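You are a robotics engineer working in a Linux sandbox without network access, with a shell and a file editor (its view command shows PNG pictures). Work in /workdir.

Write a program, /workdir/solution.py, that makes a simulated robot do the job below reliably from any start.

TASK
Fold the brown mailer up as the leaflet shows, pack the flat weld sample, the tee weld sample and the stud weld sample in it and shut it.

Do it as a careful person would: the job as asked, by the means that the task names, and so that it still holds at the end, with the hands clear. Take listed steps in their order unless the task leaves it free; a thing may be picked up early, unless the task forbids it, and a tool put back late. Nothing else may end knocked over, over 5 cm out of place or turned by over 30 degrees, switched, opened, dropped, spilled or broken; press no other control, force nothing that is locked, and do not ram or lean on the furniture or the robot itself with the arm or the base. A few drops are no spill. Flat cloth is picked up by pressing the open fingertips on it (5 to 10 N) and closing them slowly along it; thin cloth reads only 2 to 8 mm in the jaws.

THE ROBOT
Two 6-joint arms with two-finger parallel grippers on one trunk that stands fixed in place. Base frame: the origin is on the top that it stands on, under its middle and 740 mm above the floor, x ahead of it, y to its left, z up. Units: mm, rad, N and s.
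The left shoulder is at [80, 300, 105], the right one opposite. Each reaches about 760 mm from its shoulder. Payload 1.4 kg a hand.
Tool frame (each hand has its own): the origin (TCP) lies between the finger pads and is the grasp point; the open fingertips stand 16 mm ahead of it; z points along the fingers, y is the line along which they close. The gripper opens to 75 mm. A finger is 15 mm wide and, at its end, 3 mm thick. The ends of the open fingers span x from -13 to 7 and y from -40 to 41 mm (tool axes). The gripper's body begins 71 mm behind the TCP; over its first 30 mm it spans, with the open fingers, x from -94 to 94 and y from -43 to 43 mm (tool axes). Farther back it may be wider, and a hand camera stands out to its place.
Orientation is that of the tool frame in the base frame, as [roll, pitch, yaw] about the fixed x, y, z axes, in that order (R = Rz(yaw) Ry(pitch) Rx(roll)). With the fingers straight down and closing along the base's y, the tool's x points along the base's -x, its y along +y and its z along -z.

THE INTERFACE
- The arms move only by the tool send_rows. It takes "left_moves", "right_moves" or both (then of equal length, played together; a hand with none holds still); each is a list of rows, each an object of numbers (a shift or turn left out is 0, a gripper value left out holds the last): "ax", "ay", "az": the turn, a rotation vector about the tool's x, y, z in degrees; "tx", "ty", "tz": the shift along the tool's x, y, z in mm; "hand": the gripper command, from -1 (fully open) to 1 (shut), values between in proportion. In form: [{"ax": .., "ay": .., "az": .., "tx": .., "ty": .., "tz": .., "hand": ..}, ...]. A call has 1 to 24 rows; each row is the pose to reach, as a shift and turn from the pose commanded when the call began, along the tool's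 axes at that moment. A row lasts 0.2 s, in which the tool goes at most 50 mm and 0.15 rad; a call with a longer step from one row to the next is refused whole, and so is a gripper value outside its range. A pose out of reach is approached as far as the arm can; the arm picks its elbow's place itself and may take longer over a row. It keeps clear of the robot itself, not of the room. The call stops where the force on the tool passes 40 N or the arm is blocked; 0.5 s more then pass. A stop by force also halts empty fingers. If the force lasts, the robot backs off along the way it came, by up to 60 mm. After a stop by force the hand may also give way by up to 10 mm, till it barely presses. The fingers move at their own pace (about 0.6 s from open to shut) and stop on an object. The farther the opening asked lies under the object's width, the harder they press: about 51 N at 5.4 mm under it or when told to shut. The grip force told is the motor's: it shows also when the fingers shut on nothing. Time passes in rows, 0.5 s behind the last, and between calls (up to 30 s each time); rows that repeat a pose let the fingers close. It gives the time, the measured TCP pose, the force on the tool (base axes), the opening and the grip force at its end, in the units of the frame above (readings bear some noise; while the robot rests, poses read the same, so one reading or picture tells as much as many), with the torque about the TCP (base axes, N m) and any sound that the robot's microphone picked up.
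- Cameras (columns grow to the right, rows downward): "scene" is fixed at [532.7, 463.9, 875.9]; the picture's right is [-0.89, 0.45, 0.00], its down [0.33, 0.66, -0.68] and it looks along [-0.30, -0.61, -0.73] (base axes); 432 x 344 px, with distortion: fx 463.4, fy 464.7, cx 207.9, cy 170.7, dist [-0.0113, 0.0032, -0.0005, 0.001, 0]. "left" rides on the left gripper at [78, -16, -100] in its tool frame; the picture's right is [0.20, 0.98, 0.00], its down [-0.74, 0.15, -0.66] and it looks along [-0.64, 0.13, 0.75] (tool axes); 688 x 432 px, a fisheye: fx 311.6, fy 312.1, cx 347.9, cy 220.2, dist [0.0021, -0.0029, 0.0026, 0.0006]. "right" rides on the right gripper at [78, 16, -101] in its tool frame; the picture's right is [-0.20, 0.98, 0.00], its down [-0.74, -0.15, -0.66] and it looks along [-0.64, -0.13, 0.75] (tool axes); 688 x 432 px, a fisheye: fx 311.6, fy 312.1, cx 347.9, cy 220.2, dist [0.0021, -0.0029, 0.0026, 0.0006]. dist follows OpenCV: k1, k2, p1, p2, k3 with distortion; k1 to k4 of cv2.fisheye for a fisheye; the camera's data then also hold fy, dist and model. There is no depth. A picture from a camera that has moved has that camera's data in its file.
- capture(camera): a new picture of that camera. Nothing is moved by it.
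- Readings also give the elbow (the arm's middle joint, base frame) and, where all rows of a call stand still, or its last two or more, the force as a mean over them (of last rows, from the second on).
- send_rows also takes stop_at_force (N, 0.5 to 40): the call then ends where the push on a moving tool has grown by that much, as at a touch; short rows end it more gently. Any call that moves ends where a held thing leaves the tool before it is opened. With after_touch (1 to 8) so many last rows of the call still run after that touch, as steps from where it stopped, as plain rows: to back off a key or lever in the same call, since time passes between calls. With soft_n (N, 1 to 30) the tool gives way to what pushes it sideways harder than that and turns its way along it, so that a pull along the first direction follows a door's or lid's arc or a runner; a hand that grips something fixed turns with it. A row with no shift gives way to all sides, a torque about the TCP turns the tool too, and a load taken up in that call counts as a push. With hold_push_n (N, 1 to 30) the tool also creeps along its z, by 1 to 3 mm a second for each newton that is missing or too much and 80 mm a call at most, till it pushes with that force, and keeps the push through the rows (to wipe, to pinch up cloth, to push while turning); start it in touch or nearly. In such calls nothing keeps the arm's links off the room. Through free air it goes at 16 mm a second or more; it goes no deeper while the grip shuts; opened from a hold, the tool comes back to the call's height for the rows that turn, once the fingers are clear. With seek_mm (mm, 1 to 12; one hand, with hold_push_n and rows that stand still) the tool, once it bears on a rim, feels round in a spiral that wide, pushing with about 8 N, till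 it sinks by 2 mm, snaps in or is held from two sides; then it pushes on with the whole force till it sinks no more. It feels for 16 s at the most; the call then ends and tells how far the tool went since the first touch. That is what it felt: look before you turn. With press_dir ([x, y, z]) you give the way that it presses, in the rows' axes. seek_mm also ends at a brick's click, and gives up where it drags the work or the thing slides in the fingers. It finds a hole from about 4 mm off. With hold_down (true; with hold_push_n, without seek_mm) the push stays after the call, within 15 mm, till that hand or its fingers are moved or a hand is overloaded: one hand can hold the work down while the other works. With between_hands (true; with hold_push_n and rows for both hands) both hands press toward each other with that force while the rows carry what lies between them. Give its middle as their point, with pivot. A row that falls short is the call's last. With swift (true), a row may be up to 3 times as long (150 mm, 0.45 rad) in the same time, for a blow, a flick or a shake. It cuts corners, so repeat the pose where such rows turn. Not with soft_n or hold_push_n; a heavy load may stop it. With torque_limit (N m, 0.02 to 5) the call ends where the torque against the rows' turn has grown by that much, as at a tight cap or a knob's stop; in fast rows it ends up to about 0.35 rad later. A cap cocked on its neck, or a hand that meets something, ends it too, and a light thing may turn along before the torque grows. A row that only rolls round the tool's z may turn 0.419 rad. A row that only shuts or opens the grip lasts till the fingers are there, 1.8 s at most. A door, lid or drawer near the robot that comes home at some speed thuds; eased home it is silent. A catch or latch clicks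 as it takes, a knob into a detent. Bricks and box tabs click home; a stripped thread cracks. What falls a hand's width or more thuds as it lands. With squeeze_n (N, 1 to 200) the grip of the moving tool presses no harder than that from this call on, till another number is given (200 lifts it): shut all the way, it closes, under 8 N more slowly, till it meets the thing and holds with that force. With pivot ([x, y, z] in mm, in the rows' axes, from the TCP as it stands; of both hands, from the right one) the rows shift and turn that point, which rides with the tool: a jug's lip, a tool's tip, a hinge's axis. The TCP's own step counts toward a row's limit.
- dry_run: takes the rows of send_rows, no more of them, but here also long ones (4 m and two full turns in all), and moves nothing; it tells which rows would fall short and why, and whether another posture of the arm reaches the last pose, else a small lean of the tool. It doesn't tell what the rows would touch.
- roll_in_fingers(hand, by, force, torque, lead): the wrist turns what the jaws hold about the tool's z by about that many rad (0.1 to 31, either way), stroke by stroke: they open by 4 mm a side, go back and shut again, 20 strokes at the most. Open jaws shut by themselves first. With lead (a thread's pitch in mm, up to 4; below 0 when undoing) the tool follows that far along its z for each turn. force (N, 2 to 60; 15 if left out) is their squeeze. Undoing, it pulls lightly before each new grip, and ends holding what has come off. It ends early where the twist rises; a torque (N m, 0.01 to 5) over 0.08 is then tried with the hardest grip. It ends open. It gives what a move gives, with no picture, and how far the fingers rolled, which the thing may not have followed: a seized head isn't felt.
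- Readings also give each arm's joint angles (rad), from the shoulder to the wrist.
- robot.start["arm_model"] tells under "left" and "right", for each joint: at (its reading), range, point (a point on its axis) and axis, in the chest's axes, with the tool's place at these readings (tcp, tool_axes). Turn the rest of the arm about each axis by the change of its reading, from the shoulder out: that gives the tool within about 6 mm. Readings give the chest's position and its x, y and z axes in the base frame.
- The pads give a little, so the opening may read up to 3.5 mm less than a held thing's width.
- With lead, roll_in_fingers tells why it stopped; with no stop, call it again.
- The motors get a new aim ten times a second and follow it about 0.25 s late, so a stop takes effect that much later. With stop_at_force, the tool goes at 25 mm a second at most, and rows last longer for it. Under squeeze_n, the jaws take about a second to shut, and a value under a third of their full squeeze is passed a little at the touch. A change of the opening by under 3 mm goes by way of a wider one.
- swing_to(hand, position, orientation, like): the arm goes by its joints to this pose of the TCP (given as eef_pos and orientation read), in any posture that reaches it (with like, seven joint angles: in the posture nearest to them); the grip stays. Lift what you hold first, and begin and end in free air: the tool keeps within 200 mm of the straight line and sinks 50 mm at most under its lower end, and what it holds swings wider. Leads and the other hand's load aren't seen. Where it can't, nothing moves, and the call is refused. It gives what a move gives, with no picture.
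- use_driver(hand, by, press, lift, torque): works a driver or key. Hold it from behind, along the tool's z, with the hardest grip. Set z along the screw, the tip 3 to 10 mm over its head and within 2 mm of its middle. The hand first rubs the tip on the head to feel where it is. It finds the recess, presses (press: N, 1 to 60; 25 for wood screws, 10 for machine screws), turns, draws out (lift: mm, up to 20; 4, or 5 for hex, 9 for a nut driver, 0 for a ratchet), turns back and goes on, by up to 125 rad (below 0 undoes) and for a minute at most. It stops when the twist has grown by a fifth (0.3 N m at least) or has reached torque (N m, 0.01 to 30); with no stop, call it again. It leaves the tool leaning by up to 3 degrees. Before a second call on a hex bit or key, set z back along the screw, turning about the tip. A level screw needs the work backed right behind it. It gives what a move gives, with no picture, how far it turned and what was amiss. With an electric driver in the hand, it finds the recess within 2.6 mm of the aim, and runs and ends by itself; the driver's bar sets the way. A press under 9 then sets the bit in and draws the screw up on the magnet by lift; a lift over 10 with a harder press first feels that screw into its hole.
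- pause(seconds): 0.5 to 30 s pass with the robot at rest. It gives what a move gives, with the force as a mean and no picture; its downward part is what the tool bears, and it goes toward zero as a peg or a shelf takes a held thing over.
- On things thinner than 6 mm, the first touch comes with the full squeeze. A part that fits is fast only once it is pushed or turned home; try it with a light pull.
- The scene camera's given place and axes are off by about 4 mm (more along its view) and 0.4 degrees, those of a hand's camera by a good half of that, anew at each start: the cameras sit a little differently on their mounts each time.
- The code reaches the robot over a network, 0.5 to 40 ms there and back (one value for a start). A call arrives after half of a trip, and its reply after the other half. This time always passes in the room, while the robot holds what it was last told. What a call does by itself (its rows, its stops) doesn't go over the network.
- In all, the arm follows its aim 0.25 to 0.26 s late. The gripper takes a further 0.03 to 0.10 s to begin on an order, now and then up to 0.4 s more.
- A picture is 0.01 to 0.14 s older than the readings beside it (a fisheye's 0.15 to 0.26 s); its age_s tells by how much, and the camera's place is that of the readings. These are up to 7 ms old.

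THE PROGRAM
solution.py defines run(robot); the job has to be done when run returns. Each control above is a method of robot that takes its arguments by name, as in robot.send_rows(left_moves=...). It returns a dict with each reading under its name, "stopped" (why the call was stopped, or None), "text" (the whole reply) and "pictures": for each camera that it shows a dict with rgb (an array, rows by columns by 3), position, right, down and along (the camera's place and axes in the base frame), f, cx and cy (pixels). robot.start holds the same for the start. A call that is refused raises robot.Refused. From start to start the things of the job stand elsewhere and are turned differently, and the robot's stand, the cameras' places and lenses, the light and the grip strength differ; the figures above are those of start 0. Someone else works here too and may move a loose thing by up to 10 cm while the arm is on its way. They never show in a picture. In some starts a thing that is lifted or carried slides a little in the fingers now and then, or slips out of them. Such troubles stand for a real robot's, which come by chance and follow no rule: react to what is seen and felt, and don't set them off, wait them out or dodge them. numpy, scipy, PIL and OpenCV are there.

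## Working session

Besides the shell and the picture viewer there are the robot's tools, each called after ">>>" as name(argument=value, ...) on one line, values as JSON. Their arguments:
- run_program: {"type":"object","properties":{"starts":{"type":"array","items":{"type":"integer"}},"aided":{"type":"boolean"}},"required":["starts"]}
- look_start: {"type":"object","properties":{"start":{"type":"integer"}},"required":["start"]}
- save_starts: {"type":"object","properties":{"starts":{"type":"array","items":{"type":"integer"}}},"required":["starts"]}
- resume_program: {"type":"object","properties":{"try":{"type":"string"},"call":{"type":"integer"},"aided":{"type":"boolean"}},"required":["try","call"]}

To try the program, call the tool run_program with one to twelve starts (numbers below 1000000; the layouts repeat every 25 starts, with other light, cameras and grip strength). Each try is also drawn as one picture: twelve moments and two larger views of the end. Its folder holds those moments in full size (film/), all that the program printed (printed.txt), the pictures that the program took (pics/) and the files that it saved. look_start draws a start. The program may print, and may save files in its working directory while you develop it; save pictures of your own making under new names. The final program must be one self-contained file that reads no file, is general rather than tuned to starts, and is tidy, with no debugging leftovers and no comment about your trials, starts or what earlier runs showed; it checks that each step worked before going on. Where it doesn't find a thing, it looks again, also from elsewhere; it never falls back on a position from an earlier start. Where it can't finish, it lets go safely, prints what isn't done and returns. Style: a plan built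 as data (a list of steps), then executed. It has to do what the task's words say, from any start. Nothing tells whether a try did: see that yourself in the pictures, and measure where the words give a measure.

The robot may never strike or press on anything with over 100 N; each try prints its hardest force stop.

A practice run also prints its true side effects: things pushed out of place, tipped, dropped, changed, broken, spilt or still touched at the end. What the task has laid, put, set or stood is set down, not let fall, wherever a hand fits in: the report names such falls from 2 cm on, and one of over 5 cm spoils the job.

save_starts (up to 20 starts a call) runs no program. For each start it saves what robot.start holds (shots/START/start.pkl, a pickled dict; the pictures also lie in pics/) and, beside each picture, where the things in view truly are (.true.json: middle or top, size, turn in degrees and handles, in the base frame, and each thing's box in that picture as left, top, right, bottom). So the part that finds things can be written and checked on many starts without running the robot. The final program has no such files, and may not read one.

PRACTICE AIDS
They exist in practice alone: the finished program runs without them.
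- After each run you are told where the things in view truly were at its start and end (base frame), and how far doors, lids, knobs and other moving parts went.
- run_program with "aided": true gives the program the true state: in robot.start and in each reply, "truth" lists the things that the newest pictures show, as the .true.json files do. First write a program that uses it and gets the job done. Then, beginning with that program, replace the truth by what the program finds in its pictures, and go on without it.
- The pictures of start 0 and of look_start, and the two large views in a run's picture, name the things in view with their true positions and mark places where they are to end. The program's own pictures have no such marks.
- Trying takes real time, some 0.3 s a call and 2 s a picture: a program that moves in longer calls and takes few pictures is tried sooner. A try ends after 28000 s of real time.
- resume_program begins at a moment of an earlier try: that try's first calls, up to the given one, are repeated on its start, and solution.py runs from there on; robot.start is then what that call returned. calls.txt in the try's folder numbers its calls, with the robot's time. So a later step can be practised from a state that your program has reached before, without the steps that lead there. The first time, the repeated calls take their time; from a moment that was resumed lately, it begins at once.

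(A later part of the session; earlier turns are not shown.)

```bash
cd /workdir; cat src/e_view.py src/f_eyes.py; cat src/h_pack.py
```

```text
# ---------------------------------------------------------------- pictures

class View:
    """A picture, its lens and the spheres that may block it. Points are given in the camera's axes: right, down, along."""

    def __init__(self, picture, blockers=POLE):
        self.blockers = blockers
        self.rgb = picture["rgb"].astype(np.float32)
        self.focus = np.array([picture["f"], picture["fy"]])
        self.middle = np.array([picture["cx"], picture["cy"]])
        self.bend, self.fisheye = picture["dist"], picture["model"] == "fisheye"
        axes = np.array([picture["right"], picture["down"], picture["along"]]).T
        u, _, v = np.linalg.svd(axes)
        self.given = rigid(u @ v, picture["position"])
        self.grey = self.rgb.mean(2)
        self.level = np.log(self.grey + 6)
        self.slopes = {}
        warmth = cv2.GaussianBlur(3 * self.rgb[..., 0] - 2 * self.rgb[..., 2], (0, 0), 1)
        dark = (warmth < 0.68 * np.percentile(self.grey, 70)).astype(np.uint8)
        dark = cv2.morphologyEx(dark, cv2.MORPH_OPEN, np.ones((9, 9) if self.fisheye else (4, 4), np.uint8))
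        self.usable = 1 - cv2.dilate(dark, np.ones((9, 9), np.uint8)).astype(np.float32)

    def pixels(self, points):
        x, y, z = np.moveaxis(points, -1, 0)
        k = self.bend
        if self.fisheye:
            off = np.hypot(x, y) + 1e-9
            angle = np.arctan2(off, z)
            square = np.minimum(angle ** 2, 2)
            scale = angle * (1 + square * (k[0] + square * (k[1] + square * (k[2] + square * k[3])))) / off
            u, v = x * scale, y * scale
        else:
            x, y = x / np.maximum(z, 1), y / np.maximum(z, 1)
            square = np.minimum(x * x + y * y, 2)
            scale = 1 + square * (k[0] + square * (k[1] + square * k[4]))
            u = x * scale + 2 * k[2] * x * y + k[3] * (square + 2 * x * x)
            v = y * scale + k[2] * (square + 2 * y * y) + 2 * k[3] * x * y
        return np.stack([u, v], -1) * self.focus + self.middle

    @staticmethod
    def sample(image, pixels):
        """An image's values at pixels, zero outside it."""
        flat = pixels.reshape(-1, 2).astype(np.float32)
        grid = np.resize(flat, (len(flat) // 512 + 1, 512, 2))
        values = cv2.remap(image, grid, None, cv2.INTER_LINEAR).reshape(-1, *image.shape[2:])
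        return values[:len(flat)].reshape(*pixels.shape[:-1], *image.shape[2:])

    def slope(self, pixels, normals, blur):
        """The step in log brightness at pixels, across lines with these normals."""
        if blur not in self.slopes:
            smooth = cv2.GaussianBlur(self.level, (0, 0), blur)
            self.slopes[blur] = np.dstack(np.gradient(smooth)[::-1]) * 2.5 * np.hypot(blur, 1)
        return (self.sample(self.slopes[blur], pixels) * normals).sum(-1)

    def fingertip(self, near):
        """The pixel of the fingertip's end near a pixel, or None where it doesn't stand out."""
        left, top = np.round(near - 20).astype(int)
        patch = cv2.resize(cv2.GaussianBlur(self.grey, (0, 0), 0.7)[top:top + 41, left:left + 41], None, fx=4, fy=4)
        finger, behind = np.percentile(patch[110:], 8), np.median(patch[:80])
        _, labels, sizes, _ = cv2.connectedComponentsWithStats((patch < (finger + behind) / 2).astype(np.uint8))
        if behind < 1.5 * finger or len(sizes) < 2:
            return None
        rows, columns = np.nonzero(labels == 1 + sizes[1:, cv2.CC_STAT_AREA].argmax())
        end = rows < rows.min() + 12
        if rows.min() < 8 or np.ptp(columns[end]) > 56:
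            return None
        return (np.array([columns[end].mean(), rows.min()]) - 1.5) / 4 + (left, top)


def make_marks():
    """Points along the flat blank's edges: (panel, panel across the edge or -1, x, y, outward x, outward y)."""
    names, marks = list(PANELS), []
    shapes = [np.float32(PANELS[name][3]) for name in names]
    for index, shape in enumerate(shapes):
        corners = shape if cv2.contourArea(shape, True) > 0 else shape[::-1]
        for a, b in zip(corners, np.roll(corners, -1, 0)):
            n, along = int(np.linalg.norm(b - a) / 5), unit(b - a)
            out = np.array([along[1], -along[0]])
            for point in (a + (b - a) * (i + 0.5) / n for i in range(n)):
                across = next((k for k, outline in enumerate(shapes) if k != index
                               and cv2.pointPolygonTest(outline, tuple(point + 3.5 * out), False) >= 0), -1)
                if across < 0 or PANELS[names[across]][0] != names[index]:
                    marks.append((index, across, *point, *out))
    return np.array(marks)


def outline(mailer):
    """Where the marks now are."""
    flat = np.c_[MARKS[:, 2:4], np.full(len(MARKS), CARD / 2), np.ones(len(MARKS))]
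    return np.einsum("nij,nj->ni", mailer.panels[OWNER, :3], flat)


def lineage(name):
    return [] if name == "floor" else [name] + lineage(PANELS[name][0])


def covered(frames, eye, points):
    """Which points the mailer's panels, in these frames, hide from an eye."""
    hidden = np.zeros(len(points), bool)
    for name, flat in zip(PANELS, np.linalg.inv(frames)):
        start, ends = apply(flat, eye), apply(flat, points)
        part = (CARD / 2 - start[2]) / (ends[:, 2] - start[2] + 1e-9)
        met = (start + part[:, None] * (ends - start))[:, :2]
        inside = (met @ HULLS[name][:, :2].T + HULLS[name][:, 2]).max(1) < 1.5
        hidden |= inside & (part > 0) & (part < 1) & (np.abs(ends[:, 2] - CARD / 2) > 2.5)
    return hidden


def shadowed(spheres, eye, points):
    """Which points these spheres hide from an eye."""
    middles = spheres[:, :3] - eye
    clear = np.linalg.norm(middles, axis=1) > spheres[:, 3] + 22
    lengths = np.linalg.norm(points - eye, axis=1)[:, None]
    reach = (points - eye) / lengths @ middles[clear].T
    miss = (middles[clear] ** 2).sum(1) - reach ** 2
    return ((reach > 0) & (reach < lengths) & (miss < (spheres[clear, 3] + 1.5) ** 2)).any(1)


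def nudge(values):
    """A small shift (mm) and turn (degrees) as a frame."""
    return rigid(rotation(np.radians(values[3:])), values[:3])


def twist(point, axis):
    """Turn and shift at the origin for one degree about an axis."""
    return np.radians(np.r_[axis, np.cross(point, axis)])


def nudges(frame):
    """The twists that go with a nudge's six values in a frame."""
    axes = frame[:3, :3].T
    return np.vstack([np.c_[0 * axes, axes], [twist(frame[:3, 3], axis) for axis in axes]])


MARKS = make_marks()
OWNER, ACROSS = MARKS[:, 0].astype(int), MARKS[:, 1].astype(int)
IS_CREASE = np.array([k >= 0 and PANELS[list(PANELS)[i]][0] == list(PANELS)[k] for i, k in zip(OWNER, ACROSS)])
HANGS_ON = np.array([[hinge in lineage(name) for hinge in HINGES] for name in PANELS])

# What the pictures tell, and how well it is known beforehand (mm, degrees).
UNKNOWNS = {"place": [30, 30, 8], "angles": [0.2] * len(HINGES), "scene": [4] * 3 + [0.4] * 3,
            "shake": [0.3] * 3 + [0.07] * 3}
for side in HANDS:
    UNKNOWNS |= {side: [2] * 3 + [0.25] * 3, side + " joints": [1, 1, 1, 2.7, 2.7, 2.7],
                 side + " play": [0.05, 0.05, 0.05, 0.2, 0.2, 0.2], side + " footing": [50] * 3 + [0.3, 0.4, 0.01]}
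FOOTING_PITCH = -0.9
ENDS = np.cumsum([len(spread) for spread in UNKNOWNS.values()])
PART = {name: np.arange(end - len(spread), end) for (name, spread), end in zip(UNKNOWNS.items(), ENDS)}


class Eyes:
    """A Kalman filter over the mailer's place and folds and the arms' and cameras' errors, fed by edges."""

    def __init__(self, rig):
        self.rig = rig
        self.state = np.zeros(ENDS[-1])
        self.doubt = np.diag(np.concatenate(list(UNKNOWNS.values())) ** 2)
        self.posture = {hand: arm.joints for hand, arm in rig.arms.items()}
        self.random = np.random.default_rng(0)
        self.support = {}
        for hand, arm in rig.arms.items():
            self.state[PART[hand + " footing"][4]] = FOOTING_PITCH
            tcp, twists = self.tool(hand)
            self.measure(arm.tcp[:3, 3] - tcp[:3, 3], (np.cross(twists[:, :3], tcp[:3, 3]) + twists[:, 3:]).T, 1.5)
        self.tell_arms()

    @property
    def mailer(self):
        return Mailer(self.state[PART["place"]], dict(zip(HINGES, self.state[PART["angles"]])))

    def forget(self, indices, values, spreads):
        self.state[indices] = values
        self.doubt[indices, :] = self.doubt[:, indices] = 0
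        self.doubt[indices, indices] = np.square(spreads)

    def measure(self, misses, moves, noise):
        """Takes in measurements, given how far the state misses them and how each unknown moves them."""
        gain = self.doubt @ moves.T @ np.linalg.inv(moves @ self.doubt @ moves.T + noise ** 2 * np.eye(len(misses)))
        self.state += gain @ misses
        self.doubt -= gain @ moves @ self.doubt

    def expect(self, name, angle, spread=8):
        """A crease has been worked and should now stand at about this angle."""
        self.forget([PART["angles"][HINGES.index(name)]], angle, spread)

    def loosen(self, names, spread):
        """These creases may have given a little."""
        for index in (PART["angles"][HINGES.index(name)] for name in names):
            self.doubt[index, index] += spread ** 2

    def spread(self, name):
        index = PART["angles"][HINGES.index(name)]
        return np.sqrt(self.doubt[index, index])

    def disturb(self, mm=3, degrees=1.2):
        """The mailer has been touched, so it may have slid."""
        self.doubt[PART["place"], PART["place"]] += np.square([mm, mm, degrees])

    def carried(self, motion, mm=4, degrees=2):
        """The mailer has gone along with a hand."""
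        frame, place = motion @ self.mailer.frame, self.mailer.place
        yaw = np.degrees(np.arctan2(frame[1, 0], frame[0, 0]))
        self.state[PART["place"]] = *frame[:2, 3], place[2] + wrap(yaw - place[2])
        self.disturb(mm, degrees)

    def tool(self, hand):
        """The tool's true frame, and how each unknown moves it."""
        arm, twists = self.rig.arms[hand], np.zeros((len(self.state), 6))
        errors = np.radians(self.state[PART[hand + " joints"]] + self.state[PART[hand + " play"]])
        tcp, points, axes = arm.chain(arm.joints + errors + arm.sag(arm.joints))
        footing = nudge(self.state[PART[hand + " footing"]])
        twists[PART[hand + " joints"]] = twists[PART[hand + " play"]] = list(map(twist, apply(footing, points), axes))
        twists[PART[hand + " footing"]] = nudges(footing)
        return footing @ tcp, twists

    def camera(self, view, name):
        """The camera's true frame, and how each unknown moves it."""
        frame, twists = view.given, np.zeros((len(self.state), 6))
        if name in HANDS:
            tcp, twists = self.tool(name)
            frame = tcp @ inverse(self.rig.arms[name].tcp) @ frame
        frame = frame @ nudge(self.state[PART[name]] + self.state[PART["shake"]])
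        twists[PART[name]] = twists[PART["shake"]] = nudges(frame)
        return frame, twists

    def edges(self, view, name, panels=np.ones(len(PANELS), bool)):
        """The mailer's edges that should show: points, their pixels and how the unknowns move these."""
        mailer, (camera, twists) = self.mailer, self.camera(view, name)
        frames, eye = mailer.panels, camera[:3, 3]
        own, next_to = frames[OWNER], frames[ACROSS]
        flat = np.c_[MARKS[:, 2:4], np.full(len(MARKS), CARD / 2), np.ones(len(MARKS))]
        points, beside = (np.einsum("nij,nj->ni", f, flat)[:, :3] for f in (own, next_to))
        out, face = np.einsum("nij,nj->ni", own[:, :3, :2], MARKS[:, 4:]), own[:, :3, 2]
        along, sight = np.cross(face, out), eye - points
        front, next_front = (np.sign((sight * f[:, :3, 2]).sum(1))[:, None] for f in (own, next_to))
        bend = np.degrees(np.arccos((face * next_to[:, :3, 2]).sum(1).clip(-1, 1)))
        narrow = np.array([panel[:3] in ("top", "inn") for panel in PANELS])[OWNER]
        scored = IS_CREASE & (bend < 10) & (front[:, 0] > 0) & ~narrow
        folded = IS_CREASE & (bend > 30)
        cut = ~IS_CREASE & ((ACROSS < 0) | (np.linalg.norm(points - beside, axis=1) > 6))
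        thick = cut & ((sight * out).sum(1) > 0)
        lift = np.where(folded[:, None], (front * face + next_front * next_to[:, :3, 2]) * 0.75, front * face)
        points = points + CARD / 2 * lift * ~thick[:, None]

        def pixels(p):
            return view.pixels(apply(inverse(camera), p))

        at = pixels(points)
        flow = np.stack([pixels(points + step) - at for step in np.eye(3)], -1)
        tangent = np.einsum("nij,nj->ni", flow, along)
        scale = view.focus[0] / np.linalg.norm(sight, axis=1)
        normals = tangent[:, ::-1] * (1, -1) / np.linalg.norm(tangent, axis=1)[:, None]
        pull = np.einsum("ni,nij->nj", normals, flow)
        widths = thick * CARD * np.abs((pull * face).sum(1)) + scored * 6 * np.abs((pull * out).sum(1))
        shown = ((scored & (widths > 3) | folded | cut) & (view.sample(view.usable, at) > 0.9) & (points[:, 2] > -1)
                 & (np.linalg.norm(tangent, axis=1) > 0.35 * scale) & panels[OWNER])
        shown[shown] = ~covered(frames, eye, points[shown]) & ~shadowed(view.blockers, eye, points[shown])
        wrench = np.c_[np.cross(points, pull), pull]
        moves = -wrench @ twists.T
        moves[:, PART["place"]] = np.c_[pull[:, :2], wrench @ twist(mailer.frame[:3, 3], UP)]
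        creases = [mailer.crease(hinge) for hinge in HINGES]
        moves[:, PART["angles"]] = wrench @ np.array([twist(c[:3, 3], -c[:3, 1]) for c in creases]).T * HANGS_ON[OWNER]
        noise = np.hypot(0.7, scale * np.select([cut, scored], [0.4, 0.7], 1.2))
        return SimpleNamespace(**{key: value[shown] for key, value in dict(
            points=points, out=out, at=at, normals=normals, widths=widths, scored=scored, cut=cut, moves=moves,
            noise=noise, owner=OWNER).items()})

    @staticmethod
    def matches(view, edges, windows):
        """For each edge point the four strongest edges across it: their offsets in pixels and strengths."""
        offsets = np.arange(-windows.max() - 1, windows.max() + 1.1, 0.5)
        normals = edges.normals[:, None]
        line = edges.at[:, None] + normals * offsets[:, None]
        half = normals * np.maximum(edges.widths, 2)[:, None, None] / 2

        tangents = normals[..., ::-1] * (1, -1)

        def slope(pixels, blur):
            return sum(view.slope(pixels + k * tangents, normals, blur) for k in (-2, 0, 2)) / 3

        def band(fall, rise):
            return np.sqrt(np.maximum(-fall, 0) * np.maximum(rise, 0))

        step = np.abs(slope(line, 0.9)) / 0.1
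        score = band(slope(line - half, 2.5), slope(line + half, 2.5))
        flutes = np.sort([band(*(view.slope(line + side * 0.8 * half + k * tangents, normals, 0.9) for side in (-1, 1)))
                          for k in (-4, -2, 0, 2, 4)], axis=0)[-2] / np.where(edges.widths < 3, 0.07, 0.14)[:, None]
        thick = np.maximum(flutes, np.minimum(step, np.where(edges.widths < 3, 1.2, 0.5)[:, None]))
        strength = np.where(edges.scored[:, None], np.minimum(score / 0.022, 1 + score),
                            np.where(edges.widths[:, None] > 1, thick, step)) * view.sample(view.usable, line)
        peaks = (strength >= maximum_filter1d(strength, 7)) & (strength > 0.45) & (np.abs(offsets) < windows[:, None])
        best = np.argsort(-strength * peaks, axis=1)[:, :4]
        return offsets[best], np.take_along_axis(np.minimum(strength, 1.3) / 1.3 * peaks, best, 1)

    def roughly(self, view, name, prior, share):
        """Draws many guesses at the unknowns and closes in on those that put most edges on edges."""
        edges = self.edges(view, name)
        values, vectors = np.linalg.eigh(self.doubt)
        root = vectors * np.sqrt(values.clip(1e-9))
        _, sizes, ways = np.linalg.svd(edges.moves @ root, full_matrices=False)
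        ways = ways[:max(1, (sizes > 5).sum())].T
        effect = np.float32(edges.moves @ root @ ways)
        lead = ways.T @ np.linalg.solve(root, self.state - prior)
        offsets, strengths = map(np.float32, self.matches(
            view, edges, (3 * share * np.linalg.norm(effect, axis=1) + 4).clip(0, 70)))
        guesses = self.random.normal(0, 1.2 * share, (2500, ways.shape[1]))
        for _ in range(7):
            moved = np.float32(guesses) @ effect.T
            blur = np.maximum(0.3 * moved.std(0), 1.5)
            fit = np.max([s / (1 + ((moved - o) / blur) ** 2) for o, s in zip(offsets.T, strengths.T)], 0)
            order = np.argsort(((guesses + lead) ** 2).sum(1) - fit.sum(1))[:40]
            best = guesses[order]
            guesses = best[self.random.integers(0, 40, 900) * self.random.integers(1, 41, 900) // 40]
            guesses = guesses + self.random.normal(0, 0.6 / np.sqrt(40), (900, 40)) @ (best - best.mean(0))
        self.state += root @ ways @ best[:10].mean(0)

    def swing(self, view, name, hinge, prior):
        """Tries a crease at all its likely angles and keeps the one that puts most edges on edges."""
        index, spread = PART["angles"][HINGES.index(hinge)], self.spread(hinge)
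        loose = [k for k, h in enumerate(HINGES) if self.spread(h) > 4 and h not in lineage(hinge)]
        counted = HANGS_ON[:, HINGES.index(hinge)] & ~HANGS_ON[:, loose].any(1)
        best = []
        for angle in prior[index] + np.arange(-3.5 * spread, 3.5 * spread, 2.5):
            self.state[index] = angle
            edges = self.edges(view, name, counted)
            support = -((angle - prior[index]) / spread) ** 2 / 2
            if len(edges.at):
                offsets, strengths = self.matches(view, edges, 3 * edges.noise + 1)
                support += np.sum((strengths / (1 + (offsets / (2 * edges.noise[:, None])) ** 2)).max(1) - 0.3)
            best.append((support, angle))
        self.state[index] = max(best)[1]

    def finely(self, view, name, prior, window):
        """One robust least-squares step. Gives the edges, which of them were found, and the new doubt."""
        edges = self.edges(view, name)
        offsets, strengths = self.matches(view, edges, window * edges.noise + 1)
        nearest = (strengths / (1 + (offsets / window) ** 2)).argmax(1)[:, None]
        offsets, strengths = (np.take_along_axis(a, nearest, 1)[:, 0] for a in (offsets, strengths))
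        known, step = np.linalg.inv(self.doubt), np.zeros(len(prior))
        for slack in (window / 2, window / 3, 1):
            misses = (offsets - edges.moves @ step) / edges.noise
            weights = strengths / (1 + (misses / slack) ** 2) ** 2
            share = np.bincount(edges.owner, np.abs(misses) + 9 * (strengths == 0) < 2 * slack)[edges.owner]
            weights *= (share > 0.45 * np.bincount(edges.owner)[edges.owner] + 2) / (2 * edges.noise) ** 2
            doubt = np.linalg.inv(known + edges.moves.T * weights @ edges.moves)
            step = doubt @ (edges.moves.T @ (weights * offsets) + known @ (prior - self.state))
        self.state += step
        return edges, (strengths > 0) & (np.abs(misses) < 1.5), (doubt + doubt.T) / 2

    def fit(self, view, name, prior, share=1.0):
        """Fits the mailer to a picture. Gives False, and is back at the prior, where it doesn't match."""
        loose = [hinge for hinge in HINGES if self.spread(hinge) > 4]
        stages = [(self.roughly, prior, share), (self.roughly, prior, 0.35 * share)]
        stages += [(self.swing, hinge, prior) for hinge in loose]
        for stage, *values in stages + [(self.finely, prior, window) for window in (5, 3, 2.5)]:
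            if len(self.edges(view, name).at) < 30:
                self.state = prior
                return False
            result = stage(view, name, *values)
        edges, found, doubt = result
        self.support = {panel: (found[edges.owner == k].sum(), (edges.owner == k).sum())
                        for k, panel in enumerate(PANELS)}
        if found[edges.cut].mean() < 0.7 if edges.cut.sum() > 15 else found.mean() < 0.8:
            self.state = prior
            return False
        self.doubt = doubt
        return True

    def search(self, view, name, mm, degrees):
        """Looks for the mailer far from where it was, in a plan view of the picture."""
        camera, mailer, cell = self.camera(view, name)[0], self.mailer, 3
        points = outline(mailer)
        along = np.einsum("nij,nj->ni", mailer.panels[OWNER, :3, :2], MARKS[:, :3:-1] * (-1, 1))
        use = ((ACROSS < 0) | IS_CREASE & (points[:, 2] > 20)) & (np.abs(along[:, 2]) < 0.3)
        use &= ~covered(mailer.panels, camera[:3, 3], points)
        arms, along, layers = (points - mailer.frame[:3, 3])[use], along[use], np.round(points[use, 2] / 12)
        n, margin = mm // cell, 310 // cell
        steps = np.arange(-n - margin, n + margin + 1) * cell
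        ground = np.stack(np.meshgrid(steps + mailer.place[0], steps + mailer.place[1], indexing="ij"), -1)
        maps = {}
        for layer in np.unique(layers):
            plane = np.dstack([ground, np.full(ground.shape[:2], 12 * layer + 2)])
            at = view.pixels(apply(inverse(camera), plane))
            level = cv2.GaussianBlur(view.sample(view.level, at), (0, 0), 0.9)
            usable = cv2.erode(view.sample(view.usable, at), np.ones((5, 5), np.uint8))
            dx, dy = np.gradient(level)
            for k in range(12):
                across, lengthwise = (np.abs(dx * cosd(15 * k + a) + dy * sind(15 * k + a)) for a in (90, 0))
                edge = np.float32(np.minimum((across - lengthwise) / 0.04, 1).clip(0) * usable)
                edge = cv2.dilate(edge, np.ones((3, 3), np.uint8))
                maps[layer, k] = edge - cv2.blur(edge, (15, 15))
        best = []
        for yaw in np.arange(-degrees, degrees + 1, 3):
            cells = np.round(apply(turn(UP, yaw), arms)[:, :2] / cell).astype(int) + margin
            bins = np.round((np.degrees(np.arctan2(along[:, 1], along[:, 0])) + yaw) / 15).astype(int) % 12
            score = sum(maps[layer, k][i:i + 2 * n + 1, j:j + 2 * n + 1]
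                        for (i, j), layer, k in list(zip(cells, layers, bins))[::2])
            i, j = np.unravel_index(score.argmax(), score.shape)
            best.append((score.max(), (i - n) * cell, (j - n) * cell, yaw))
        return mailer.place + max(best)[1:]

    def locate(self, view, name, mm, degrees):
        """Fits the mailer to a picture after a wide search. A small shift is put down to the camera."""
        state, doubt = self.state.copy(), self.doubt.copy()
        place = self.search(view, name, mm, degrees)
        self.state[PART["place"]] = place
        moves = self.edges(view, name).moves
        seen = moves @ (self.state - state)
        step = np.linalg.solve(np.linalg.inv(doubt) + moves.T @ moves / 900, moves.T @ seen / 900)
        if step @ np.linalg.solve(doubt, step) + np.sum((seen - moves @ step) ** 2) / 900 < (50 if self.unaimed(name) else 16):
            self.state, prior = state + step, state
        else:
            self.forget(PART["place"], place, [30, 30, 8])
            prior = self.state.copy()
        if self.fit(view, name, prior, 0.5 if self.unaimed(name) else 0.25):
            return True
        self.state, self.doubt = state, doubt
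        return False

    def unaimed(self, name):
        return name in HANDS and np.trace(self.doubt[np.ix_(*[PART[name + " joints"]] * 2)]) > 18

    def see_fingers(self, view, hand):
        """Learns from the open fingertips' pixels how the camera sits on its hand."""
        arm = self.rig.arms[hand]
        for sign in (-1, 1):
            tip = apply(inverse(view.given) @ arm.tcp, (6.5, sign * (arm.width / 2 + 1.5), 15.5))
            mount = self.state[PART[hand]]
            at = [view.pixels(apply(inverse(nudge(mount + step)), tip)) for step in np.vstack([np.zeros(6), np.eye(6)])]
            seen = view.fingertip(at[0])
            if seen is not None:
                moves = np.zeros((2, len(self.state)))
                moves[:, PART[hand]] = (at[1:] - at[0]).T
                self.measure(seen - at[0], moves, 0.7)

    def age(self, name):
        """Lets the passing errors fade as the arm moves, and the folded creases creep."""
        self.forget(PART["shake"], 0, UNKNOWNS["shake"])
        bent = PART["angles"][np.abs(self.state[PART["angles"]]) > 3]
        self.doubt[bent, bent] += 1
        if name in HANDS:
            joints, play = self.rig.arms[name].joints, PART[name + " play"]
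            kept = np.exp(-np.linalg.norm(joints - self.posture[name]) / 0.8)
            self.posture[name] = joints
            self.state[play] *= kept
            self.doubt[play, :] *= kept
            self.doubt[:, play] *= kept
            self.doubt[play, play] += (1 - kept ** 2) * np.square(UNKNOWNS[name + " play"])

    def tell_arms(self):
        self.rig.over = max(90, outline(self.mailer)[:, 2].max() + 20)
        for hand, arm in self.rig.arms.items():
            before = arm.tip()
            arm.offsets = np.radians(self.state[PART[hand + " joints"]] + self.state[PART[hand + " play"]])
            arm.footing = nudge(self.state[PART[hand + " footing"]])
            arm.goal = arm.tip() @ inverse(before) @ arm.goal

    def take(self, name):
        self.rig.wait(0.5)
        self.age(name)
        return View(self.rig.robot.capture(camera=name)["pictures"][name], self.rig.spheres())

    def look(self, name):
        """Takes a picture and fits the mailer to it. Gives whether that worked."""
        view = self.take(name)
        seen = not self.unaimed(name) and self.fit(view, name, self.state.copy()) or self.locate(view, name, 120, 30)
        self.tell_arms()
        return seen

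    def carry(self, hand, name, goal):
        """Sets a sample down at a place."""
        rig, (across, weight) = self.rig, SAMPLES[name]
        hold = pose((0, 0, 5), -UP, np.array([1.0, 0, 0]))
        hold = hold @ rig.choose({0: [self.eyes.samples[name] @ hold, goal @ hold]}, [hand])[2]
        rig.make_way(hand, [self.eyes.samples[name] @ hold, goal @ hold])
        rig.travel(hand, shift(z=70) @ self.eyes.samples[name] @ hold, across + 30, over=100)
        self.eyes.look(hand)
        grasp = self.eyes.samples[name] @ hold
        rig.move(hand, [shift(z=28) @ grasp], rest=1)
        rig.move(hand, [grasp], mm=12, rest=1)
        rig.settle(hand, 2)
        width = rig.grip(hand, 0)
        rig.move(hand, [shift(z=20) @ grasp], push=weight * UP, mm=10)
        rig.travel(hand, shift(z=20) @ goal @ hold, over=80, push=weight * UP)
        self.eyes.look(hand)
        rig.move(hand, [goal @ hold], mm=6, rest=2)
        rig.grip(hand, across + 20)
        rig.rise(hand, 70)
        self.eyes.look(hand)
```

```bash
cd /workdir; cat dev/devtail.py dev/mk2 dev/fake2 dev/geo.py; cat /tmp/t13.py; cat /tmp/e1.py; cat dev/log dev/mont
```

```text
# ================= DEV =================
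import pickle, os
np.set_printoptions(suppress=True, precision=1, linewidth=200)
LOG=open('log.txt','w')
def print(*a): LOG.write(' '.join(str(x) for x in a)+'\n'); LOG.flush()
NAMES={'front wall':'front','back wall':'back','lid':'lid','tuck flap':'tuck'}
for _s,_n in(('+','right'),('-','left')): NAMES.update({f'{_n} lid wing':'wing'+_s,f'{_n} back ear':'back ear'+_s,f'{_n} front ear':'front ear'+_s,f'{_n} outer wall':'outer'+_s,f'{_n} wall top':'top'+_s,f'{_n} inner wall':'inner'+_s})
CAL={3:dict(right=[0.37,-0.35,1.4,-0.36,0.23,0.03],left=[-1.03,1.58,-1.44,4.2,3.87,0.97])}
class Dev: truth=Mailer(); things={}; seen=set(); shots=[]; marks=[]; calls=0; clock=0; shown={}; V=1; tilt=0; z=2
def note_truth(r):
    if 'truth' not in r: return
    Dev.seen=set()
    place,angles=Dev.truth.place,Dev.truth.angles
    for t in r['truth']:
        n=t['name'].replace('brown mailer ',''); Dev.things[n]=t
        if n in NAMES: angles[NAMES[n]]=t['now']; Dev.seen.add(NAMES[n])
        if n=='brown mailer': place=np.array([*t['centre'][:2],t['yaw']],float); Dev.tilt=t['tilt']; Dev.z=t['centre'][2]; Dev.seen.add('floor')
    Dev.truth=Mailer(place,angles)
def changes():
    out=[]; p=Dev.truth.place; o=Dev.shown.get('p')
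    if o is None or np.hypot(*(p-o)[:2])>1.5 or abs(p[2]-o[2])>1.5: Dev.shown['p']=p.copy(); out.append('M%d,%d,%d'%tuple(p))
    if Dev.tilt>1 or Dev.z>3: out.append(f't{Dev.tilt}z{Dev.z:.0f}')
    for n,a in Dev.truth.angles.items():
        if abs(a-Dev.shown.get(n,0))>1.9: Dev.shown[n]=a; out.append(f"{n.replace('front ear','fe').replace('back ear','be')}={a:.0f}")
    return ' '.join(out)
def I(v): return ','.join('%d'%round(x) for x in v)
_take=Rig.take
def take(s,r):
    Dev.reply=r; Dev.calls+=1; Dev.clock=r['clock']; note_truth(r); n=len(s.sounds); _take(s,r)
    odd=[(k,v) for k,v in r.items() if not k.startswith(('left_','right_','chest','clock','text','stopped','truth','pictures','stops so')) and 'allow a turn' not in k]
    if odd: print('  ',odd)
    return r
Rig.take=take
_send=Rig.send
def send(s,hand,frames,width=None,**o):
    a=s.arms[hand]; g=a.goal; stop=_send(s,hand,frames,width,**o); M=inverse(Dev.truth.frame); c=changes()
    gap=clearance(s.arms['left'].spheres(),s.arms['right'].spheres())
    if Dev.V>1 or c or stop or gap<10: print(Dev.calls,hand[0],I(apply(M,g[:3,3])),'e',I(M[:3,:3]@(a.tip()[:3,3]-g[:3,3])),'F',I(M[:3,:3]@a.force),'w%.1f'%a.width,c,'GAP%d'%gap if gap<10 else '',('STOP '+stop[:90]) if stop else '')
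    return stop
Rig.send=send
_wait=Rig.wait
def wait(s,t): _wait(s,t); c=changes(); c and print(Dev.calls,'wait',c)
Rig.wait=wait
def mark(job,label):
    rig=job.rig; label and print('==',Dev.calls,label,'t=%.0f'%Dev.clock)
    Dev.marks.append(dict(calls=Dev.calls,clock=Dev.clock,label=label,arms={h:dict(a.__dict__) for h,a in rig.arms.items()},push=dict(rig.push),eyes={k:v for k,v in job.eyes.__dict__.items() if k!='rig'},job={k:v for k,v in job.__dict__.items() if k not in('rig','eyes')},truth=(Dev.truth.place.copy(),dict(Dev.truth.angles)),things=dict(Dev.things)))
    Dev.marks[-1]=pickle.loads(pickle.dumps(Dev.marks[-1])); pickle.dump(Dev.marks,open('marks.pkl','wb'))
def begin(robot,run=None):
    import glob
    if run: robot.start.setdefault('arm_model',pickle.load(open('/workdir/shots/%d/start.pkl'%(int(run.split('start')[1])%25),'rb'))['arm_model'])
    note_truth(robot.start); job=Dev.job=Job(robot)
    if run:
        m=[m for m in pickle.load(open(f'/workdir/runs/{run}/marks.pkl','rb')) if abs(m['clock']-robot.start['clock'])<.3][-1]
        for h,a in job.rig.arms.items(): a.__dict__.update(m['arms'][h])
        job.rig.push=m['push']; job.eyes.__dict__.update(m['eyes']); job.__dict__.update(m['job']); Dev.calls=m['calls']; Dev.truth=Mailer(*m['truth']); Dev.things=m['things']; note_truth(robot.start); Dev.clock=m['clock']; changes()
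    return job
def do(job,steps):
    try:
        for s in steps: getattr(job,s[0])(*s[1:]); mark(job,s[:3])
    except Trouble as e: print('TROUBLE',e); mark(job,'trouble')
def _samples(s):
    out={}
    for n in('flat','tee','stud'):
        t=Dev.things.get(n+' weld sample')
        if t: out[n]=shift(z=max(0,t['foot_top_z'][0]))@planar(*t['centre'][:2],t['yaw']+(90 if n=='tee' else 0))
    return out
if not hasattr(Eyes,'find_sample'): Eyes.samples=property(_samples)
def etake(s,cam):
    rig=s.rig; rig.wait(0.5); s.age(cam); r=rig.robot.capture(camera=cam); Dev.calls+=1; note_truth(r); v=View(r['pictures'][cam],rig.spheres())
    Dev.shots.append(dict(call=Dev.calls,cam=cam,pic={k:v for k,v in r['pictures'][cam].items() if k!='rgb'},q={h:a.joints.copy() for h,a in rig.arms.items()},w={h:a.width for h,a in rig.arms.items()},truth=(Dev.truth.place.copy(),dict(Dev.truth.angles)),seen=set(Dev.seen),things=dict(Dev.things),prior=(s.state.copy(),s.doubt.copy())))
    pickle.dump(Dev.shots,open('shots.pkl','wb')); return v
Eyes.take=etake
_look=Eyes.look
def look(s,cam,*a,**k):
    ok=_look(s,cam,*a,**k); m=s.mailer; T=Dev.truth; Dev.shots[-1]['post']=(s.state.copy(),ok)
    bad=' '.join('%s:%.0f/%.0f'%(n,m.angles[n],T.angles[n]) for n in HINGES if n in Dev.seen and abs(m.angles[n]-T.angles[n])>2.5)
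    d=m.place-T.place; d[2]=wrap(d[2])
    print(Dev.calls,'look',cam[0],'' if ok else 'FAILED','%d/%d'%tuple(np.sum(list(s.support.values()) or [(0,0)],0)),'d',I(d),bad,changes()); mark(Dev.job,None); return ok
Eyes.look=look

def which(robot): 
    S=[pickle.load(open('/workdir/shots/%d/start.pkl'%n,'rb')) for n in range(25)]
    return min(range(25),key=lambda n:sum(np.abs(np.subtract(S[n][k],robot.start[k])).sum() for k in('left_eef_pos','right_eef_pos')))
#!/bin/bash
# mk2 [cheat] < experiment : solution.py = src + dev tail + experiment
cd /workdir; cat src/[a-y]_*.py dev/devtail.py $([ -n "$1" ] && echo dev/cheat.py) - > solution.py; python3 -m py_compile solution.py
#!/usr/bin/env python3
# fake2 start [run call]: offline pass of solution.py with a perfect robot and blind eyes; prints margins per step
import sys,os,pickle,json,glob,numpy as np
os.makedirs('/tmp/fake',exist_ok=True); os.chdir('/tmp/fake')
G={'__name__':'x'}; exec(compile(open('/workdir/solution.py').read(),'solution.py','exec'),G); globals().update({k:v for k,v in G.items() if k not in('print','__name__')})
n=int(sys.argv[1]); st=pickle.load(open(f'/workdir/shots/{n%25}/start.pkl','rb')); T={}
for f in glob.glob(f'/workdir/shots/{n%25}/pics/*.true.json'):
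    t=json.load(open(f)); T.update({x['name']:x for x in (t if isinstance(t,list) else t['things'])})
st['truth']=list(T.values())
class R:
    Refused=Exception
    def __init__(s):
        s.start=st; s.a={h:Arm(st,h) for h in HANDS}; s.clock=0; s.pics=0; s.reset()
        if len(sys.argv)>2:
            m=[m for m in pickle.load(open(glob.glob(f'/workdir/runs/{sys.argv[2]}*/marks.pkl')[0],'rb')) if m['calls']==int(sys.argv[3])][-1]
            for h in HANDS: s.a[h].__dict__.update(m['arms'][h])
            s.clock=m['clock']; s.start=dict(st,**s.reply()); s.start.pop('truth')
    def reset(s): s.w=dict(gap=999,pole=999,table=999,short=0)
    def reply(s):
        r=dict(clock=s.clock,stopped=None,text='')
        for h,a in s.a.items():
            q=np.zeros(7); q[JOINTS]=a.joints; t=a.chain(a.joints)[0]
            r.update({h+'_eef_pos':t[:3,3],h+'_orientation':Rotation.from_matrix(t[:3,:3]).as_euler('xyz'),h+'_joint angles':q,h+'_width':a.width,h+'_contact_force':np.zeros(3),h+'_wrist_torque':np.zeros(3),h+'_finger_force':0})
        return r
    def send_rows(s,left_moves=None,right_moves=None,**o):
        M={h:m for h,m in(('left',left_moves),('right',right_moves)) if m}; c0={h:s.a[h].commanded for h in M}
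        for i in range(len(list(M.values())[0])):
            for h in M:
                a=s.a[h]; m=M[h][i]; t=c0[h]@rigid(rotation(np.radians([m['ax'],m['ay'],m['az']])),[m['tx'],m['ty'],m['tz']]); d=apart(a.commanded,t); assert d[0]<=50 and d[1]<8.59,d
                a.commanded=t; q=a.solve(t,a.joints)[0]; a.joints=np.clip(q,a.range[:,0],a.range[:,1]); s.w['short']=max(s.w['short'],np.degrees(abs(q-a.joints).max()))
                if 'hand' in m: a.width=max(MINW[0],37.5*(1-m['hand']))+(9 if 14==o.get('squeeze_n') else 0)
                a.offsets=JOB[0].rig.arms[h].offsets; S=a.spheres(); s.w['pole']=min(s.w['pole'],clearance(S,POLE)); Z=S[:-2][S[:-2,3]>7]; s.w['table']=min(s.w['table'],(Z[:,2]-Z[:,3]).min())
            s.w['gap']=min(s.w['gap'],clearance(s.a['left'].spheres(),s.a['right'].spheres())); s.clock+=.2
        s.clock+=.5; return s.reply()
    def pause(s,seconds): s.clock+=seconds; return s.reply()
    def capture(s,camera): s.pics+=1; return dict(pictures=st['pictures'])
MINW=[2.5]
def withw(name,w):
    f=getattr(Job,name,None)
    def g(*a):
        MINW[0]=w; r=f(*a); MINW[0]=2.5; return r
    if f: setattr(Job,name,g)
withw('clamp',9)
JOB=[]; _init=Job.__init__
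def init(s,r): _init(s,r); JOB.append(s)
Job.__init__=init; r=R()
def look(s,cam,*a,**k): r.pics+=1; Dev.truth=s.mailer; return True
def locate(s,*a): s.state[:3]=Dev.truth.place; return True
Eyes.look=look; Eyes.locate=locate; Eyes.fit=lambda *a:True
_prise=Job.prise
Job.prise=lambda *a:_prise(*a)*0+(20 if a[4]<4 else 36)
if len(sys.argv)==2: Eyes.see_fingers=lambda *a:None
def mark(job,label): print(Dev.calls,label,'t=%.0f pics=%d'%(r.clock,r.pics),{k:round(v) for k,v in r.w.items()}); r.reset()
G['mark']=mark; G['print']=lambda *a:print(*a) if str(a[0]).startswith(('TROU','#')) else None
G['FAKE']=1; G['run'](r)
exec(open('/workdir/dev/ol.py').read())
job=Job(FakeRobot(3)); rig=job.rig; e=job.eyes
SH=lambda n:n.replace('front ear','fe').replace('back ear','be')
def setm(place,ang):
    e.state[:3]=place
    for k in HINGES: e.expect(k,ang.get(k,0))
    return job.mailer
def post(h,t,w): a=rig.arms[h]; return a.spheres(a.within(a.readings_for(t)[0]),w)
def chk(h,t,w,m,skip=(),oth=None,short=False):
    a=rig.arms[h]; q,room=a.readings_for(t); j=np.minimum(q-a.range[:,0],a.range[:,1]-q); S=a.spheres(a.within(q),w)
    D={k:v for k,v in m.distances(S).items() if k not in skip}; k=min(D,key=D.get)
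    o=clearance(S,oth) if oth is not None else 99
    if short: return min(100*room+4,a.margin(a.within(q),POLE,w),D[k],o-10)
    return 'J%d%+d own%d %s%d'%(j.argmin()+1,np.degrees(room),a.margin(a.within(q),POLE,w),SH(k),D[k])+(' gap%d'%o if oth is not None else '')
exec(open('/workdir/dev/geo.py').read())
A={'front':88,'front ear+':88,'front ear-':88,'back ear+':90,'back ear-':90,'inner+':38,'inner-':38}
def earhold(m,name,el,r=30,y=-4,lean=0):
    sg=1 if name[-1]=='+' else -1
    f=m.flap(name); out,up=f[:3,0],m.flap('back')[:3,0]
    return pose(f[:3,3]+r*out+y*up,-up*cosd(el)-out*sind(el),-out)
for place in((265,0,90),(240,0,90),(240,-30,90),(240,30,90),(240,0,80),(240,0,100)):
  print(place)
  for el in(25,32):
    print('  ',el,[chk('right',earhold(m,'back ear-',el,30,6),3,m,('back ear-',)) for m in (setm(place,dict(A,back=b)) for b in(0,45,90))])
def run(robot):
    job=begin(robot); Dev.V=1; st=which(robot)
    S=[('find_mailer',),('survey','right'),('survey','left')]
    D=(285,88,143)
    S+=[('raise_flap','front',80),('raise_flap','tuck',80,D),('drag',(260,80,160)),('pin','left',10,-26,-90,0),('fold_back','right',-45,0,35 if st==15 else 47)]
    S+=[('unpin','left'),('drag',(265,0,90)),('pin','right',-178,0,0,36),('fold_ear','left','back','+'),('fold_ear','left','front','+'),('unpin','right'),
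      ('pin','left',178,0,0,36),('fold_ear','right','back','-'),('fold_ear','right','front','-'),
      ('raise_flap','inner-',32,None,['right']),('hoist','right','-',-22,180),('roll_in','right','-'),('unpin','left')]
    do(job,S)
#!/bin/bash
d=$(ls -d /workdir/runs/* | tail -1); cat $d/log.txt | sed 's/  */ /g' | cut -c1-200 | tail -${1:-150}; tail -8 $d/printed.txt; echo $d
#!/usr/bin/env python3
# mont cols scale files... -> /tmp/m.png
import sys,cv2,numpy as np,os
c=int(sys.argv[1]); s=float(sys.argv[2]); ims=[]
for f in sys.argv[3:]:
    im=cv2.imread(f); im=cv2.resize(im,None,fx=s,fy=s,interpolation=cv2.INTER_AREA if s<1 else cv2.INTER_CUBIC)
    cv2.putText(im,os.path.basename(f)[:-4],(3,14),0,0.5,(0,255,255),1); ims.append(im)
H=max(i.shape[0] for i in ims); W=max(i.shape[1] for i in ims); r=-(-len(ims)//c)
out=np.zeros((H*r,W*c,3),np.uint8)
for k,i in enumerate(ims): out[k//c*H:k//c*H+i.shape[0],k%c*W:k%c*W+i.shape[1]]=i
cv2.imwrite('/tmp/m.png',out)
```

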